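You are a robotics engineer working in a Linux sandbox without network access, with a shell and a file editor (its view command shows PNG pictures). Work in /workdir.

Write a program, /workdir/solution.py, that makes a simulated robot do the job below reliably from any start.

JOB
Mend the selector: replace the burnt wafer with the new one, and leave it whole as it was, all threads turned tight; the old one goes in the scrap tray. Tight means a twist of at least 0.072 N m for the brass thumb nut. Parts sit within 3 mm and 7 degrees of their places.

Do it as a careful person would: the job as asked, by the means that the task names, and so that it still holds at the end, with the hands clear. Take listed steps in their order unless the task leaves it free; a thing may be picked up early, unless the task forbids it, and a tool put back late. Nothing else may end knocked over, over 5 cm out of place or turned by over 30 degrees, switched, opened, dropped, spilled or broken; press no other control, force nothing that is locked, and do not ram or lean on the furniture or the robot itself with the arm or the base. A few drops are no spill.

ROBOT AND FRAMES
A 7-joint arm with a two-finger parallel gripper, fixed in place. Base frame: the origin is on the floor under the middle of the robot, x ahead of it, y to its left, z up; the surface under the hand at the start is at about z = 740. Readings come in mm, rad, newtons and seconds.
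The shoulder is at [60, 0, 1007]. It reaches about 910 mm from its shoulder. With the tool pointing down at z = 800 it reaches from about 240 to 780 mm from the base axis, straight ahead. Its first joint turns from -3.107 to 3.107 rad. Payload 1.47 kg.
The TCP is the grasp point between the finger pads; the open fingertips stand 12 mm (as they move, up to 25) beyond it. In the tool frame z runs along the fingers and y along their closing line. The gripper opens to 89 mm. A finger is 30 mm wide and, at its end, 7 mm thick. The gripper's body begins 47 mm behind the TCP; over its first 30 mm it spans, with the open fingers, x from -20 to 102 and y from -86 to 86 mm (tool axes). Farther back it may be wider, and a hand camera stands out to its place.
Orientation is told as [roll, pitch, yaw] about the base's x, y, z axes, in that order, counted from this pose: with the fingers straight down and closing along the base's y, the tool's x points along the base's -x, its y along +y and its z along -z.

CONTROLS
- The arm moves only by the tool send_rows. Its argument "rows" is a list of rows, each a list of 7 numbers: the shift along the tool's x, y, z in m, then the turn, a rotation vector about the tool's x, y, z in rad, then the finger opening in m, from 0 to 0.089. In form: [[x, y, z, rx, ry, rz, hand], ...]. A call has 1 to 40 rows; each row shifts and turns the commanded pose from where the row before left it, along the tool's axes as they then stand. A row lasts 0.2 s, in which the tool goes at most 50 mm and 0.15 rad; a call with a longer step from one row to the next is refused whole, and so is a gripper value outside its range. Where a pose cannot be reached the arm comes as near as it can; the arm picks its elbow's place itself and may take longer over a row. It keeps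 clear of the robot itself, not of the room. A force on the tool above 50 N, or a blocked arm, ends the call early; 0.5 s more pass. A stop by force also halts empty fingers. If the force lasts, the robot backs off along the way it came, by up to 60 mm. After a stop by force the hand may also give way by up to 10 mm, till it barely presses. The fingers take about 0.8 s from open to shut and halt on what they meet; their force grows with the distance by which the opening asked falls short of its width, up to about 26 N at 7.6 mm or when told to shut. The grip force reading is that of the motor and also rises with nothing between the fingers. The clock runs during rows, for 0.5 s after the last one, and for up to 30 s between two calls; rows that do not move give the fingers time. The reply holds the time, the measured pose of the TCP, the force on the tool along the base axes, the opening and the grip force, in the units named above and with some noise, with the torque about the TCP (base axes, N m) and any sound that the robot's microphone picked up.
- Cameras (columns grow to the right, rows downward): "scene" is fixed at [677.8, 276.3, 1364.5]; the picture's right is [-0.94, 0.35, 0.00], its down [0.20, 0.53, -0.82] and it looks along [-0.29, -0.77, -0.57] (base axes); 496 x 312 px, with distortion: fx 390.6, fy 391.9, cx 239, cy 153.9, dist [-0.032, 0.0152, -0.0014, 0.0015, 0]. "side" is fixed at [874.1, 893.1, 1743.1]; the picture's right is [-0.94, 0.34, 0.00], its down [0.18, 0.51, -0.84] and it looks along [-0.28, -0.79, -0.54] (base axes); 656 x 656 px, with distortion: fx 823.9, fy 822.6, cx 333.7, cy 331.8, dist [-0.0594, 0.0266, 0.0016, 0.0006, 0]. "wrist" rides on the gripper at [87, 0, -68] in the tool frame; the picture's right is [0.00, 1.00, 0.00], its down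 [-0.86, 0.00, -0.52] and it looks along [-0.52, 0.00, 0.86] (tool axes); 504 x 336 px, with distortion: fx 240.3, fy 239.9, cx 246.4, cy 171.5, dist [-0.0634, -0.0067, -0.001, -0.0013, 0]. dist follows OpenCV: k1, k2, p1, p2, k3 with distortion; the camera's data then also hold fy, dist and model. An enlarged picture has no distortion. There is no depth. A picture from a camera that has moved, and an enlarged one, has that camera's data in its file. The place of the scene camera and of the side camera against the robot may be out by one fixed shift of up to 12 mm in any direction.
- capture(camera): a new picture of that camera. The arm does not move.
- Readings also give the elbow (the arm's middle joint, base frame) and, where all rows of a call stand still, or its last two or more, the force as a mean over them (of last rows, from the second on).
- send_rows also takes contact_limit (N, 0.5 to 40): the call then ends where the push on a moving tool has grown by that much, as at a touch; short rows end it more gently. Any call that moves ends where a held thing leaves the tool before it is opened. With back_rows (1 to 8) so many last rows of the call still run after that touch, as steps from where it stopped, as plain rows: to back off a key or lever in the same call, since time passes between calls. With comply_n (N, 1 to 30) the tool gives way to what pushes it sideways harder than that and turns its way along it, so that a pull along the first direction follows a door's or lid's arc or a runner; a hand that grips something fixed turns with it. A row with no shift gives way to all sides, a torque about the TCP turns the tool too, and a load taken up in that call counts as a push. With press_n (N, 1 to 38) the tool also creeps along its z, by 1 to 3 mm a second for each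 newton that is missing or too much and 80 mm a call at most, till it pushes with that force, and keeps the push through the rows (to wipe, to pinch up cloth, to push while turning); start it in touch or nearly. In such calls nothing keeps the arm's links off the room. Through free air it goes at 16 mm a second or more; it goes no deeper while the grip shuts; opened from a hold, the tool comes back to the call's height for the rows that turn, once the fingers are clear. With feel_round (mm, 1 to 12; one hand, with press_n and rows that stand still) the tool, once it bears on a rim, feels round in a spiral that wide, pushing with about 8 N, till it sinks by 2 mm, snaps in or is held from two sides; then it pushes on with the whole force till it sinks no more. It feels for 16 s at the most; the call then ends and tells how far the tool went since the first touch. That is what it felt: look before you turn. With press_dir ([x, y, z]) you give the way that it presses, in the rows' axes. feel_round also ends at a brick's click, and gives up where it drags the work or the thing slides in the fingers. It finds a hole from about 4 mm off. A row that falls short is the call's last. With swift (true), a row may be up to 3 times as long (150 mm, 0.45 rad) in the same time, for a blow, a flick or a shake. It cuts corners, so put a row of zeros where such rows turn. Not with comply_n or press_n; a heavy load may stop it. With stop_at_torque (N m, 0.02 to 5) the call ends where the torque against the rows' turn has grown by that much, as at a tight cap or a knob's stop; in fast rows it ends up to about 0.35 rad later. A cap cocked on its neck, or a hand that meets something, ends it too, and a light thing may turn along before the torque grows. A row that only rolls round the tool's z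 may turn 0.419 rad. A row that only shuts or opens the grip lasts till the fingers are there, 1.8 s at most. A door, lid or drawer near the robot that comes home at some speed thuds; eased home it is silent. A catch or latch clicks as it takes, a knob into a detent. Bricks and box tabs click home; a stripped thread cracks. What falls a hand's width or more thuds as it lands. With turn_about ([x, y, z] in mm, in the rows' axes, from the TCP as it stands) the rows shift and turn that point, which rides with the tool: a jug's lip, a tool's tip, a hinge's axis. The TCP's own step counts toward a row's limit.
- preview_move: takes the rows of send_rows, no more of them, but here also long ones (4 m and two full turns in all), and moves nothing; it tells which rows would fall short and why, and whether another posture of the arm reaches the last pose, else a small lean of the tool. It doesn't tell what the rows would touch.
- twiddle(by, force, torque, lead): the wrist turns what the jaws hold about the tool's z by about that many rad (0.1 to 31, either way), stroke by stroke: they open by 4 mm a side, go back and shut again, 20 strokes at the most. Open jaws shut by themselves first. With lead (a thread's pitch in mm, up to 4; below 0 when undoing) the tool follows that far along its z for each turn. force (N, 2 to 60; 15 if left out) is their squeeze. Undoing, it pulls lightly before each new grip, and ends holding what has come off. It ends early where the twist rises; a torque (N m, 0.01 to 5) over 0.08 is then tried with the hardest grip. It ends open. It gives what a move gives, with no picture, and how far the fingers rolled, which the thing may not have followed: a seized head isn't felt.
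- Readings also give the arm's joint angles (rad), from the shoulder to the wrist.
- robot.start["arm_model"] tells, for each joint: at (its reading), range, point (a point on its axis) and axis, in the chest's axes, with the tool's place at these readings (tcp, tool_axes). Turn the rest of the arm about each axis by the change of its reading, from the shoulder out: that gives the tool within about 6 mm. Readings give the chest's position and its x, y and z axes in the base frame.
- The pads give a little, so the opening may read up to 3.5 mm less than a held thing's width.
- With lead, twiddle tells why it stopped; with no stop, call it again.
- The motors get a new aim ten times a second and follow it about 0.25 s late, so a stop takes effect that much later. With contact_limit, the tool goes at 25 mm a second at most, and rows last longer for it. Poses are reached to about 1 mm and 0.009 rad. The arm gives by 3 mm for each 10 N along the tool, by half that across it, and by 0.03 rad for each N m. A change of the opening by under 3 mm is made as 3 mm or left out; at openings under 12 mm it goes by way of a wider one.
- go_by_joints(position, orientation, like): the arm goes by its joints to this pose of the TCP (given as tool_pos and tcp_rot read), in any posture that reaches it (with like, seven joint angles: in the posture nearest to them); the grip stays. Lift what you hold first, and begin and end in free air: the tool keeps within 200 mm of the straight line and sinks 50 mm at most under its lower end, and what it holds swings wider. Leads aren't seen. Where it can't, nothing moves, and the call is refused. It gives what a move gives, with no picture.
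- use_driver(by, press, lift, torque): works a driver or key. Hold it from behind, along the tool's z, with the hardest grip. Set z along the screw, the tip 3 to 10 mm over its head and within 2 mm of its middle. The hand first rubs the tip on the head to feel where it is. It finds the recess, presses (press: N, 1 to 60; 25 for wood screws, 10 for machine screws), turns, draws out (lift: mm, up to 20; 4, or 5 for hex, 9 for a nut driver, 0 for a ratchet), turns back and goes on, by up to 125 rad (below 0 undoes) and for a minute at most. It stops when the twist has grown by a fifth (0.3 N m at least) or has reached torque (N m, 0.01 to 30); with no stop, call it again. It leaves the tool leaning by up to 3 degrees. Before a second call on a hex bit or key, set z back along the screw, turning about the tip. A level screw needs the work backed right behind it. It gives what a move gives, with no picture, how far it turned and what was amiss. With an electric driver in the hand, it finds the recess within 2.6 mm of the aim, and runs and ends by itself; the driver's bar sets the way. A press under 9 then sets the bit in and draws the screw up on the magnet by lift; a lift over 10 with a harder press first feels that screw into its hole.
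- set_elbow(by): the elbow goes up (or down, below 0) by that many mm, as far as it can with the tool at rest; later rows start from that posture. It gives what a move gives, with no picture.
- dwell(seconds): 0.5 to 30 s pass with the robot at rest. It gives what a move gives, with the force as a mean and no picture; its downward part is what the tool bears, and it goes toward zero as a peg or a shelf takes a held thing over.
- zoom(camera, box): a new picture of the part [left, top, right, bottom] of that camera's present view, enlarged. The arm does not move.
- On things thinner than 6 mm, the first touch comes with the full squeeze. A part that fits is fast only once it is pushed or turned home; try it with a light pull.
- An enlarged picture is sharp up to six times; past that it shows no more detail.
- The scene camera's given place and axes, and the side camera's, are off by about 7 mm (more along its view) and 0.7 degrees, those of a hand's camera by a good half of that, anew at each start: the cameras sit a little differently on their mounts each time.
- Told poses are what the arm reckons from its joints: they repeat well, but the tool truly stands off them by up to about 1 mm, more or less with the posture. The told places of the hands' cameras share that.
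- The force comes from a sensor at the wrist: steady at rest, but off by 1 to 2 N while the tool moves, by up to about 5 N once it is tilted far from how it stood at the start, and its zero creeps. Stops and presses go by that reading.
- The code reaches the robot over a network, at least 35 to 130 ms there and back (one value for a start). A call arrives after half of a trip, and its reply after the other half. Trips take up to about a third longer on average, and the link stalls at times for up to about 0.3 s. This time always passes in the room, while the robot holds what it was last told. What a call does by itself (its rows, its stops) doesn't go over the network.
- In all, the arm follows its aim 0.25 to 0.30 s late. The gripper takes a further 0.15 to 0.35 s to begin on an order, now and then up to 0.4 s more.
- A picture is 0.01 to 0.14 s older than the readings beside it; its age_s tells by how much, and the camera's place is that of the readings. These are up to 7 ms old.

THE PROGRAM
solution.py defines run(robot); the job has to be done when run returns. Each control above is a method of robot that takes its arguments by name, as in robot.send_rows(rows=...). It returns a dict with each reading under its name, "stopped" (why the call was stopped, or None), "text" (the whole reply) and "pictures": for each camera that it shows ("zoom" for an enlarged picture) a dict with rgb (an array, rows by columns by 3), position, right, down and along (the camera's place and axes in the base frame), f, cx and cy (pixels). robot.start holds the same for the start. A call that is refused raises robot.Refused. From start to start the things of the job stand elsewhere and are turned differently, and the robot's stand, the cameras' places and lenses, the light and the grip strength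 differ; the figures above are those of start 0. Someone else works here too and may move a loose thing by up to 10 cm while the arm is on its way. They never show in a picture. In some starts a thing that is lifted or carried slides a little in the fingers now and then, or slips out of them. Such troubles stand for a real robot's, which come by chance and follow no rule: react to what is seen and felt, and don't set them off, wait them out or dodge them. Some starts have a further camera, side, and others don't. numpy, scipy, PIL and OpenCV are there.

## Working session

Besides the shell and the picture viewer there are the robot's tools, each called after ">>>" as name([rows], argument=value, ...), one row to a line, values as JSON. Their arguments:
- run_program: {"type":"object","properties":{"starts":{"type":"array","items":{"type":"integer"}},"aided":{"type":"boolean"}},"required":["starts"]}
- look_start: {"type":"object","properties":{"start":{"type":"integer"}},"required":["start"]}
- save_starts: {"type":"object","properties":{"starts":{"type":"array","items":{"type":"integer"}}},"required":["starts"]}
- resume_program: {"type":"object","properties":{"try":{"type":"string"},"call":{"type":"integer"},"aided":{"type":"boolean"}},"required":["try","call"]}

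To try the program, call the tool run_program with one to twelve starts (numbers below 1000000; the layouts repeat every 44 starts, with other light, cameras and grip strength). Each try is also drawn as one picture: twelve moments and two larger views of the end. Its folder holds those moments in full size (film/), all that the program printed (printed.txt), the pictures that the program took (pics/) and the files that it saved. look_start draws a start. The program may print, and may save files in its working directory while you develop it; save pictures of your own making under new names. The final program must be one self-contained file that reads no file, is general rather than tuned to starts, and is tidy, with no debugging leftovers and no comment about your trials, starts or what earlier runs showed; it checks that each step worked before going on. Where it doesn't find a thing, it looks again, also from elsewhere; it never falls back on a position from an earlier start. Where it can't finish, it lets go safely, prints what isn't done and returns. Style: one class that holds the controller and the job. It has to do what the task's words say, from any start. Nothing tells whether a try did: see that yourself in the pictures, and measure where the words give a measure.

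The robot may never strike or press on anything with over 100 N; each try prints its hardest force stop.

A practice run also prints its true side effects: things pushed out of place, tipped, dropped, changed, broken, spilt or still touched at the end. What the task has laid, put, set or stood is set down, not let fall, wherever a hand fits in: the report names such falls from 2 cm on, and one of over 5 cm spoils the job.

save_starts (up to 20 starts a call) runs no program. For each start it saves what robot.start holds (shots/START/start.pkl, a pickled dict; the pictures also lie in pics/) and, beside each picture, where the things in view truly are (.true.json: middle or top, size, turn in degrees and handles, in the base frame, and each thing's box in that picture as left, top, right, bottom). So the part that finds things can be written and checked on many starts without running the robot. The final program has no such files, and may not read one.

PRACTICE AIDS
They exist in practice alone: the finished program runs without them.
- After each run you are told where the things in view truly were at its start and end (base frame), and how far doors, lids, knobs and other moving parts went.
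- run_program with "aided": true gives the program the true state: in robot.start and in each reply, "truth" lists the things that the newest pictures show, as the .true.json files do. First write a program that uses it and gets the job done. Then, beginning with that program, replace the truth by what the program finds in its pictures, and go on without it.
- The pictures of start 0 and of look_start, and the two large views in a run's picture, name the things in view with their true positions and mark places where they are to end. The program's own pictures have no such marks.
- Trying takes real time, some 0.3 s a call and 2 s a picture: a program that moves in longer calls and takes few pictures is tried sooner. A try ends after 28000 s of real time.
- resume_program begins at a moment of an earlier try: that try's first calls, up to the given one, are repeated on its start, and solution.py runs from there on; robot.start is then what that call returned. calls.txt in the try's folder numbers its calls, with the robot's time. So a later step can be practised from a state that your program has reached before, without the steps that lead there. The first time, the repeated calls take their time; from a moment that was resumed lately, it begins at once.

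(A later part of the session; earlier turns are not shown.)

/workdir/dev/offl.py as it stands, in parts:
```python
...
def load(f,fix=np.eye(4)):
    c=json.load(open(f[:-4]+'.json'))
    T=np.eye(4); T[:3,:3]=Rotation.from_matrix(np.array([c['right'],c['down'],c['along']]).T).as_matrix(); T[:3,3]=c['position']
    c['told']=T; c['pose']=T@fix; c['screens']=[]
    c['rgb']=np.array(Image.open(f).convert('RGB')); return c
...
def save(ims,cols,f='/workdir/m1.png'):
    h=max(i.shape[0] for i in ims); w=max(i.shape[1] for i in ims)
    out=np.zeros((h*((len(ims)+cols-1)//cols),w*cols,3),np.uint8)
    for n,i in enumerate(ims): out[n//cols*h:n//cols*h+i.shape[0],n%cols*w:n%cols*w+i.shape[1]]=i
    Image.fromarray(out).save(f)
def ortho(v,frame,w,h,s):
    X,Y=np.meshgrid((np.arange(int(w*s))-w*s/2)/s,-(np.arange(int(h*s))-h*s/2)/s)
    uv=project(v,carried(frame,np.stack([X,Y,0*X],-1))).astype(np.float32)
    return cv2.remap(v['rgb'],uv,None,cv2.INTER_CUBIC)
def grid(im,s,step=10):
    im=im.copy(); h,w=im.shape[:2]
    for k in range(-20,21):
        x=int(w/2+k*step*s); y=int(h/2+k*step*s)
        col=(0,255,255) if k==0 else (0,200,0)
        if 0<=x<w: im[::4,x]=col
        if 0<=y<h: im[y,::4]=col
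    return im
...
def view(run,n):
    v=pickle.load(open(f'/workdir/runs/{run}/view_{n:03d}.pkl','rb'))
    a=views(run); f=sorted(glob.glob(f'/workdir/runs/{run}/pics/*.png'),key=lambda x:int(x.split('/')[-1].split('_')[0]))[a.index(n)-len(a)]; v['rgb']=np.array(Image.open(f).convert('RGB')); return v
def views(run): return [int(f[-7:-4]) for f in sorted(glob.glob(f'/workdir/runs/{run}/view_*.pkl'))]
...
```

```bash
cd /workdir/dev; cat offl.py t13.py t11.py; sed -n '/INJECTED\|slipped/,$p' ../runs/026_start123/log.txt | grep -E "REST|!!|TRUTH" | head -50
```

```text
import json,glob,sys
from PIL import Image
from geo import *
def load(f,fix=np.eye(4)):
    c=json.load(open(f[:-4]+'.json'))
    T=np.eye(4); T[:3,:3]=Rotation.from_matrix(np.array([c['right'],c['down'],c['along']]).T).as_matrix(); T[:3,3]=c['position']
    c['told']=T; c['pose']=T@fix; c['screens']=[]
    c['rgb']=np.array(Image.open(f).convert('RGB')); return c
def draw(view,items,k=2):
    im=cv2.resize(view['rgb'],None,fx=k,fy=k,interpolation=cv2.INTER_CUBIC)
    for piece,frame in items:
        P,N=visible_edges(view,piece,frame)
        for u in project(view,carried(frame,P)):
            cv2.circle(im,(int(round(((u[0]+.5)*k-.5)*8)),int(round(((u[1]+.5)*k-.5)*8))),8,(0,255,0),-1,cv2.LINE_AA,3)
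    return im
def save(ims,cols,f='/workdir/m1.png'):
    h=max(i.shape[0] for i in ims); w=max(i.shape[1] for i in ims)
    out=np.zeros((h*((len(ims)+cols-1)//cols),w*cols,3),np.uint8)
    for n,i in enumerate(ims): out[n//cols*h:n//cols*h+i.shape[0],n%cols*w:n%cols*w+i.shape[1]]=i
    Image.fromarray(out).save(f)
def ortho(v,frame,w,h,s):
    X,Y=np.meshgrid((np.arange(int(w*s))-w*s/2)/s,-(np.arange(int(h*s))-h*s/2)/s)
    uv=project(v,carried(frame,np.stack([X,Y,0*X],-1))).astype(np.float32)
    return cv2.remap(v['rgb'],uv,None,cv2.INTER_CUBIC)
def grid(im,s,step=10):
    im=im.copy(); h,w=im.shape[:2]
    for k in range(-20,21):
        x=int(w/2+k*step*s); y=int(h/2+k*step*s)
        col=(0,255,255) if k==0 else (0,200,0)
        if 0<=x<w: im[::4,x]=col
        if 0<=y<h: im[y,::4]=col
    return im
import pickle
exec(open('/workdir/dev/parts.py').read())
np.set_printoptions(suppress=True,precision=2,linewidth=170)
def view(run,n):
    v=pickle.load(open(f'/workdir/runs/{run}/view_{n:03d}.pkl','rb'))
    a=views(run); f=sorted(glob.glob(f'/workdir/runs/{run}/pics/*.png'),key=lambda x:int(x.split('/')[-1].split('_')[0]))[a.index(n)-len(a)]; v['rgb']=np.array(Image.open(f).convert('RGB')); return v
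def views(run): return [int(f[-7:-4]) for f in sorted(glob.glob(f'/workdir/runs/{run}/view_*.pkl'))]
def eul(T): return np.degrees(Rotation.from_matrix(T[:3,:3]).as_euler('xyz'))
from offl import *
import time,sys
exec(open('/workdir/dev/main.py').read())
PARTS = {p.name: p for p in [NEW_WAFER, BURNT_WAFER, TRAY] + UPPER_PARTS}
def job(v):
    j=SelectorRepair.__new__(SelectorRepair); j.selector=v['selector']; j.lying={PARTS[n]:f for n,f in v['lying']}; j.stack=([BURNT_WAFER]+UPPER_PARTS)[:v['stack']]; j.failed_grips=[]; j.view_from=lambda *a:None
    return j
def centre(v,z):
    d=v['pose'][:3,:3]@np.array([(251.5-v['cx'])/v['f'],(167.5-v['cy'])/v['f'],1]); return v['pose'][:3,3]+d*(z-v['pose'][2,3])/d[2]
def show(j,part,f): return '%s tilt %.0f'%(np.round(carried(inverse(j.selector),middle_of(part,f)),1),np.degrees(tilt_of(f)))
part=KNOB
for run in sys.argv[1:]:
    first=None; false=[]
    for n in views(run):
        v=view(run,n)
        if n<30 or not ('fit_resting' in v['where'] or 'confirm' in v['where']): continue
        j=job(v); v['screens']+=solids_at(j.selector_shape(),j.selector)
        tr=[t for t in v['truth'] if 'knob' in t['name']]
        c=centre(v,MAT_Z+11); hit=tr and norm(c-tr[0]['centre'])<14
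        if 'fit_resting' in v['where']:
            if not hit and len(false)>=7: continue
            t=time.time(); f,q=j.fit_resting(part,[v],[level(*c[:2],MAT_Z,yaw_of(j.selector))])
            if hit: first=(v,f); print(run,n,'single %.2f'%q,show(j,part,f),'truth',np.round(carried(inverse(j.selector),np.array(tr[0]['centre']))),tr[0]['tilt'],'%.1fs'%(time.time()-t))
            else: false.append(round(q,2))
        elif hit and first:
            j.look_for=lambda *a:v; keep=j.fit_resting
            def fr(*a):
                o=keep(*a); print('    joint %.2f'%o[1],show(j,part,o[0])); return o
            j.fit_resting=fr; t=time.time(); j.confirm(part,*first); print('    %.1fs'%(time.time()-t))
    print('  false',false)
from offl import *
import time
exec(open('/workdir/dev/main.py').read())
PARTS = {p.name: p for p in [NEW_WAFER, BURNT_WAFER, TRAY] + UPPER_PARTS}
ims=[]
for run,name in (('022_start100','left spacer'),('022_start104','right thumb nut'),('022_start109','left thumb nut'),('022_start104','knob'),('022_start100','scale plate')):
    v=view(run,views(run)[-1]); part=PARTS[name]
    j=SelectorRepair.__new__(SelectorRepair); j.selector=v['selector']; j.lying={PARTS[n]:f for n,f in v['lying']}; j.stack=([NEW_WAFER]+UPPER_PARTS)[:v['stack']]
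    j.failed_grips=[]; v['screens']+=solids_at(j.selector_shape(),j.selector)
    t=time.time(); spots=j.hints(part,v,carried(j.selector,np.array([0,-120,0])),MAT_Z,135,5)
    tr=[np.round(carried(inverse(j.selector),np.array(t['centre']))) for t in v['truth'] if name.split()[-1] in t['name']]
    print(run,name,'%.1fs'%(time.time()-t),[np.round((inverse(j.selector)@s)[:2,3]).tolist() for s in spots],[x[:2].tolist() for x in tr if x[2]<20])
    if part in j.lying:
        t=time.time(); tool=j.choose_grip(part,j.lying[part]); print(' grip',(inverse(j.selector)@tool)[:3,3],'%.1fs'%(time.time()-t))
# righting geometry
for part in (LEFT_SPACER,LEFT_NUT,KNOB):
  for tilt in RESTING_TILTS[part.kind]:
    for fr in resting_poses(part,j.selector@pose((-20,-100,0)),tilt,90):
        j.failed_grips=[]; t=time.time()
        try:
            tool=j.choose_grip(part,fr); j.held=part; j.in_hand=inverse(tool)@fr; pk=j.parking_place(); f2=pk@j.in_hand
            print(part.kind,tilt,'roll %.1f pitch %.0f'%(roll_of(tool),np.degrees(tilt_of(tool@FLIP))),'-> at',np.round((inverse(j.selector)@pk)[:3,3]),'roll %.1f pitch %.0f part tilt %.0f drop %.1f'%(roll_of(pk),np.degrees(tilt_of(pk@FLIP)),np.degrees(tilt_of(f2)),outline_of(part,f2)[:,2].min()-MAT_Z),'%.1fs'%(time.time()-t))
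        except Setback as e: print(part.kind,tilt,e,'%.1fs'%(time.time()-t))
!!  Setback('the right thumb nut slipped out of the fingers') 
    57 REST 1 right thumb nut [-175.8 -134.6    9.3] tilt 65 q0.28
    58 REST 1 right thumb nut [-144.4 -131.2    8.7] tilt 65 q0.27
    59 REST 1 right thumb nut [-132.1  -73.7    9.7] tilt 58 q0.25
    60 REST 1 right thumb nut [-130.9  -69.3    9.9] tilt 62 q0.22
    61 REST 1 right thumb nut [-24.7 -50.9  42.6] tilt 61 q0.31
    62 REST 1 right thumb nut [ 29.5 -58.7  41.9] tilt 65 q0.48
    63 REST 1 right thumb nut [  0.4 -58.6  40.9] tilt 63 q0.37
    64 REST 1 right thumb nut [-22.8 -25.9 114.2] tilt 58 q0.31
    65 REST 1 right thumb nut [-12.3 -29.8 119.8] tilt 57 q0.42
      TRUTH switch spacer [32. -1. 91.] yaw -0 tilt 0
    67 REST 2 right thumb nut [ 23.4 -55.1  42.7] tilt 93 q0.20
    69 REST 2 right thumb nut [-22.5 -24.1 119. ] tilt 93 q0.20
    71 REST 2 right thumb nut [  0.5 -54.5  41.9] tilt 91 q0.24
    75 REST 1 right thumb nut [-167.8 -139.5    8.3] tilt 63 q0.43
    76 REST 1 right thumb nut [-139.9 -128.4    9.4] tilt 62 q0.29
    77 REST 1 right thumb nut [-61.7 -41.1   7. ] tilt 0 q0.00
    78 REST 1 right thumb nut [-134.8 -104.7    9. ] tilt 59 q0.23
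    79 REST 1 right thumb nut [114.6  -0.1  41. ] tilt 0 q0.00
    80 REST 1 right thumb nut [114.6  -0.1  41. ] tilt 0 q0.00
    81 REST 1 right thumb nut [114.6  -0.1  41. ] tilt 0 q0.00
    82 REST 1 right thumb nut [ 76.4  -0.1 112. ] tilt 0 q0.00
    83 REST 1 right thumb nut [ 76.4  -0.1 116.5] tilt 0 q0.00
    85 REST 2 right thumb nut [-166.6 -138.9    9.7] tilt 59 q0.19
    89 REST 1 right thumb nut [-66.6 -46.8   7.1] tilt 3 q0.21
    90 REST 1 right thumb nut [156.1 -83.6   9.6] tilt 88 q0.25
    91 REST 1 right thumb nut [-62.1 -36.5   7. ] tilt 0 q0.00
    92 REST 1 right thumb nut [ 98.4 -83.1   9.3] tilt 58 q0.30
    93 REST 1 right thumb nut [-26.8 -59.   43.5] tilt 65 q0.45
    94 REST 1 right thumb nut [ 25.2 -59.   43.3] tilt 65 q0.37
    95 REST 1 right thumb nut [ -4.4 -58.7  42.5] tilt 65 q0.44
    96 REST 1 right thumb nut [-38.1 -25.3 114.2] tilt 62 q0.36
    97 REST 1 right thumb nut [-28.9 -28.5 119.2] tilt 61 q0.32
    99 REST 2 right thumb nut [-32.4 -53.5  42.5] tilt 90 q0.17
    101 REST 2 right thumb nut [ -9.  -53.7  42.3] tilt 91 q0.19
    103 REST 2 right thumb nut [ 24.9 -52.4  44.6] tilt 93 q0.12
    106 REST 1 right thumb nut [-167.9 -166.3   10.6] tilt 53 q0.61
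    108 REST 2 right thumb nut [-169.1 -165.3    9.5] tilt 53 q0.60
!!  Setback('the right thumb nut lies where it cannot be gripped') 
    111 REST 1 right thumb nut [-168.9 -166.1    9.8] tilt 89 q0.42
    112 REST 1 right thumb nut [-247.3 -117.8    8. ] tilt 90 q0.28
    113 REST 1 right thumb nut [-272.6 -109.5    8.3] tilt 56 q0.32
    114 REST 1 right thumb nut [-235.2 -120.3    8.6] tilt 91 q0.31
    116 REST 2 right thumb nut [-168.9 -165.6   10.3] tilt 53 q0.60
!!  Setback('the right thumb nut lies where it cannot be gripped') 
    119 REST 1 right thumb nut [-168.8 -164.8    7.7] tilt 63 q0.38
    120 REST 1 right thumb nut [-265.4  -92.7    9.5] tilt 60 q0.26
    121 REST 1 right thumb nut [-267.5  -81.1    8.7] tilt 93 q0.25
    122 REST 1 right thumb nut [-247.7 -117.3    8.2] tilt 90 q0.27
    124 REST 2 right thumb nut [-169.2 -166.     8.5] tilt 53 q0.61
```

```bash
cd /workdir; python3 - <<'E'
import json,glob,numpy as np,math
rows=[]
for s in range(44):
    T={}
    for f in glob.glob(f'shots/{s}/pics/*.true.json'):
        t=json.load(open(f)); 
        for x in (t if isinstance(t,list) else t['things']): T[x['name']]=x
    b=T['selector base']; y=math.radians(b['yaw']); R=np.array([[math.cos(y),math.sin(y)],[-math.sin(y),math.cos(y)]])
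    rel=lambda p:np.round(R@(np.array(p[:2])-b['centre'][:2]))
    w=lambda a:(a-b['yaw']+180)%360-180
    g=lambda n:(rel(T[n]['centre']).astype(int).tolist(),int(w(T[n]['yaw']))) if n in T else None
    print(s,'tray',g('scrap tray'),'new',g('new wafer'),'shoulder',rel([60,0]),'base',rel([0,0]),[k for k in T if k not in('switch spacer','green wafer','new wafer','scale plate','brass thumb nut','selector knob','burnt wafer','scrap','selector base','scrap tray')])
E
cd dev; python3 - <<'E'
from offl import *
ims=[]
for run in ('026_start119','026_start123','026_start126','026_start117'):
    v=view(run,views(run)[0]); im=ortho(v,v['selector'] if v['selector'] is not None else view(run,views(run)[-1])['selector'],760,700,0.8); ims.append(grid(im,0.8,50))
save(ims,2)
E
```

```text
Traceback (most recent call last):
  File "<stdin>", line 8, in <module>
KeyError: 'selector base'
```

View /workdir/m1.png

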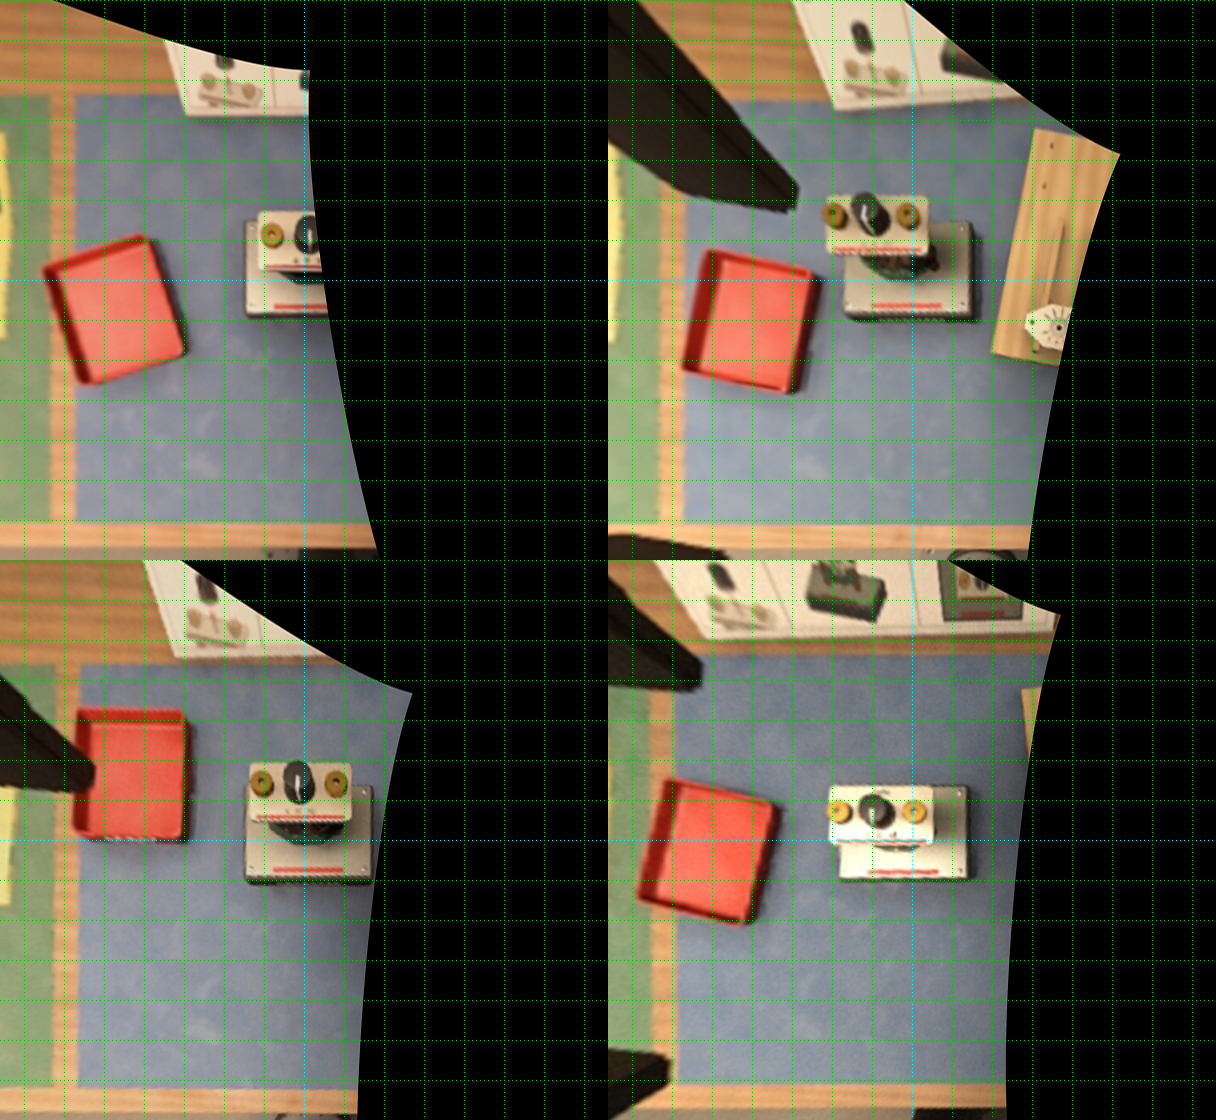

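```bash
cd /workdir; python3 - <<'E'
import json,glob,numpy as np,math
rows=[]
for s in range(44):
    T={}
    for f in glob.glob(f'shots/{s}/pics/*.true.json'):
        t=json.load(open(f)); 
        for x in (t if isinstance(t,list) else t['things']): T[x['name']]=x
    if 'selector base' not in T: continue
    b=T['selector base']; y=math.radians(b['yaw']); R=np.array([[math.cos(y),math.sin(y)],[-math.sin(y),math.cos(y)]])
    rel=lambda p:np.round(R@(np.array(p[:2])-b['centre'][:2]))
    w=lambda a:(a-b['yaw']+180)%360-180
    g=lambda n:(rel(T[n]['centre']).astype(int).tolist(),int(w(T[n]['yaw']))) if n in T else None
    print(s,'tray',g('scrap tray'),'new',g('new wafer'),'shoulder',rel([60,0]),'base',rel([0,0]),[k for k in T if k not in('switch spacer','green wafer','new wafer','scale plate','brass thumb nut','selector knob','burnt wafer','scrap','selector base','scrap tray')])
E
```

```text
5 tray ([-215, 55], -29) new ([198, -65], -6) shoulder [ -93. -682.] base [ -50. -725.] []
7 tray None new ([214, -120], -1) shoulder [ -93. -582.] base [ -50. -624.] ['parking board']
10 tray ([-196, -37], -14) new ([188, -92], -18) shoulder [   7. -583.] base [  49. -625.] []
15 tray ([-200, -57], 3) new ([225, -143], 1) shoulder [ -93. -582.] base [ -50. -624.] []
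16 tray ([-202, 44], 20) new ([228, -124], 4) shoulder [ -42. -683.] base [  -0. -725.] []
22 tray ([-214, 22], -2) new ([236, -40], 17) shoulder [   7. -583.] base [  49. -625.] []
27 tray None new ([207, -53], -14) shoulder [   8. -682.] base [  50. -725.] []
31 tray ([-229, -47], 18) new ([175, -91], -8) shoulder [   8. -633.] base [  50. -675.] []
32 tray None new ([220, -122], -5) shoulder [-142. -633.] base [-100. -675.] []
33 tray None new ([209, -73], -13) shoulder [ -93. -682.] base [ -50. -725.] []
34 tray None new ([270, -74], 14) shoulder [  -0. -515.] base [  -0. -575.] []
35 tray ([-192, -59], -12) new ([175, -68], -11) shoulder [ -42. -683.] base [  -0. -725.] ['parking board']
37 tray None new ([168, -86], -4) shoulder [ -93. -633.] base [ -50. -675.] ['parking board']
39 tray ([-216, 74], 21) new ([242, -78], 8) shoulder [   8. -532.] base [  50. -575.] []
41 tray ([-180, 56], -9) new ([255, -66], 15) shoulder [-142. -532.] base [-100. -575.] []
43 tray None new ([194, -40], -7) shoulder [ -93. -582.] base [ -50. -624.] ['parking board']
```

```bash
cd /workdir/dev; sed -n '/INJECTED\|slipped/,$p' ../runs/026_start121/log.txt | grep -E "REST|!!|TRUTH" | head -32; rm -f ../m1.png; python3 - <<'E'
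from offl import *
run='026_start121'; vs=[n for n in views(run) if n>53][:24]
ims=[]
for n in vs:
    v=view(run,n)
    if 'likely' in v['where']:
        im=v['rgb'].copy(); cv2.putText(im,str(n),(5,20),0,0.7,(255,255,0),2); ims.append(im)
for run,lo in (('026_start117',103),('026_start116',240),('026_start125',221)):
    for n in [n for n in views(run) if n>lo][:2]:
        v=view(run,n); im=v['rgb'].copy(); cv2.putText(im,run[-3:]+' '+str(n),(5,20),0,0.7,(255,255,0),2); ims.append(im)
save(ims[:12],3)
E
```

```text
      TRUTH brass thumb nut [ 25. -27.  46.] yaw -166 tilt 130
!!  Setback('the right thumb nut slipped out of the fingers') 
    57 REST 1 right thumb nut [  70.8 -127.9    9.3] tilt 57 q0.25
    58 REST 1 right thumb nut [-28.9 -45.8   6.5] tilt 6 q0.15
    59 REST 1 right thumb nut [ 65.8 -46.8   6.8] tilt 2 q0.12
    60 REST 1 right thumb nut [-68.4 -27.2   7. ] tilt 0 q0.00
    61 REST 1 right thumb nut [ 32.8 -49.8  42.9] tilt 87 q0.53
    62 REST 1 right thumb nut [-23.9 -50.   42.9] tilt 87 q0.52
    63 REST 1 right thumb nut [ -1.9 -49.9  44.1] tilt 86 q0.31
    64 REST 1 right thumb nut [ 33.5 -33.5 114. ] tilt 63 q0.31
    65 REST 1 right thumb nut [-20.6 -21.2 117.7] tilt 67 q0.41
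    67 REST 2 right thumb nut [ 37.7 -45.2  28.9] tilt 178 q0.21
    69 REST 2 right thumb nut [-31.5 -45.1  31.1] tilt 89 q0.06
    71 REST 2 right thumb nut [-28.4 -19.1 113.5] tilt 92 q0.24
    75 REST 1 right thumb nut [  56.2 -127.6    9.3] tilt 90 q0.29
    76 REST 1 right thumb nut [-107.8  -13.     8.7] tilt 61 q0.18
    77 REST 1 right thumb nut [188.9 -80.1   8.6] tilt 94 q0.32
    78 REST 1 right thumb nut [199.5 -44.5   8.8] tilt 61 q0.24
    79 REST 1 right thumb nut [-54.2 -41.7  43.2] tilt 65 q0.53
    80 REST 1 right thumb nut [-81.8  -8.5  43.6] tilt 85 q0.20
    81 REST 1 right thumb nut [ -0.1 -39.1  43.4] tilt 58 q0.21
    82 REST 1 right thumb nut [-28.9 -14.4 113.4] tilt 66 q0.38
    83 REST 1 right thumb nut [  3.4 -14.9 115.5] tilt 7 q0.34
    85 REST 2 right thumb nut [-60.3 -45.2  32. ] tilt 64 q0.37
!!  Setback('the right thumb nut lies where it cannot be gripped') 
    89 REST 1 right thumb nut [-157.7   28.     8.9] tilt 60 q0.28
    90 REST 1 right thumb nut [-163.6   47.5    9.2] tilt 60 q0.28
    91 REST 1 right thumb nut [-160.    33.4    8.6] tilt 62 q0.21
    92 REST 1 right thumb nut [-181.1    1.3    9. ] tilt 64 q0.39
    93 REST 1 right thumb nut [-28.7 -48.1  42.3] tilt 92 q0.31
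    94 REST 1 right thumb nut [ 25.5 -30.   41.1] tilt 2 q0.41
    95 REST 1 right thumb nut [-22.6 -43.7  42.9] tilt 90 q0.28
```

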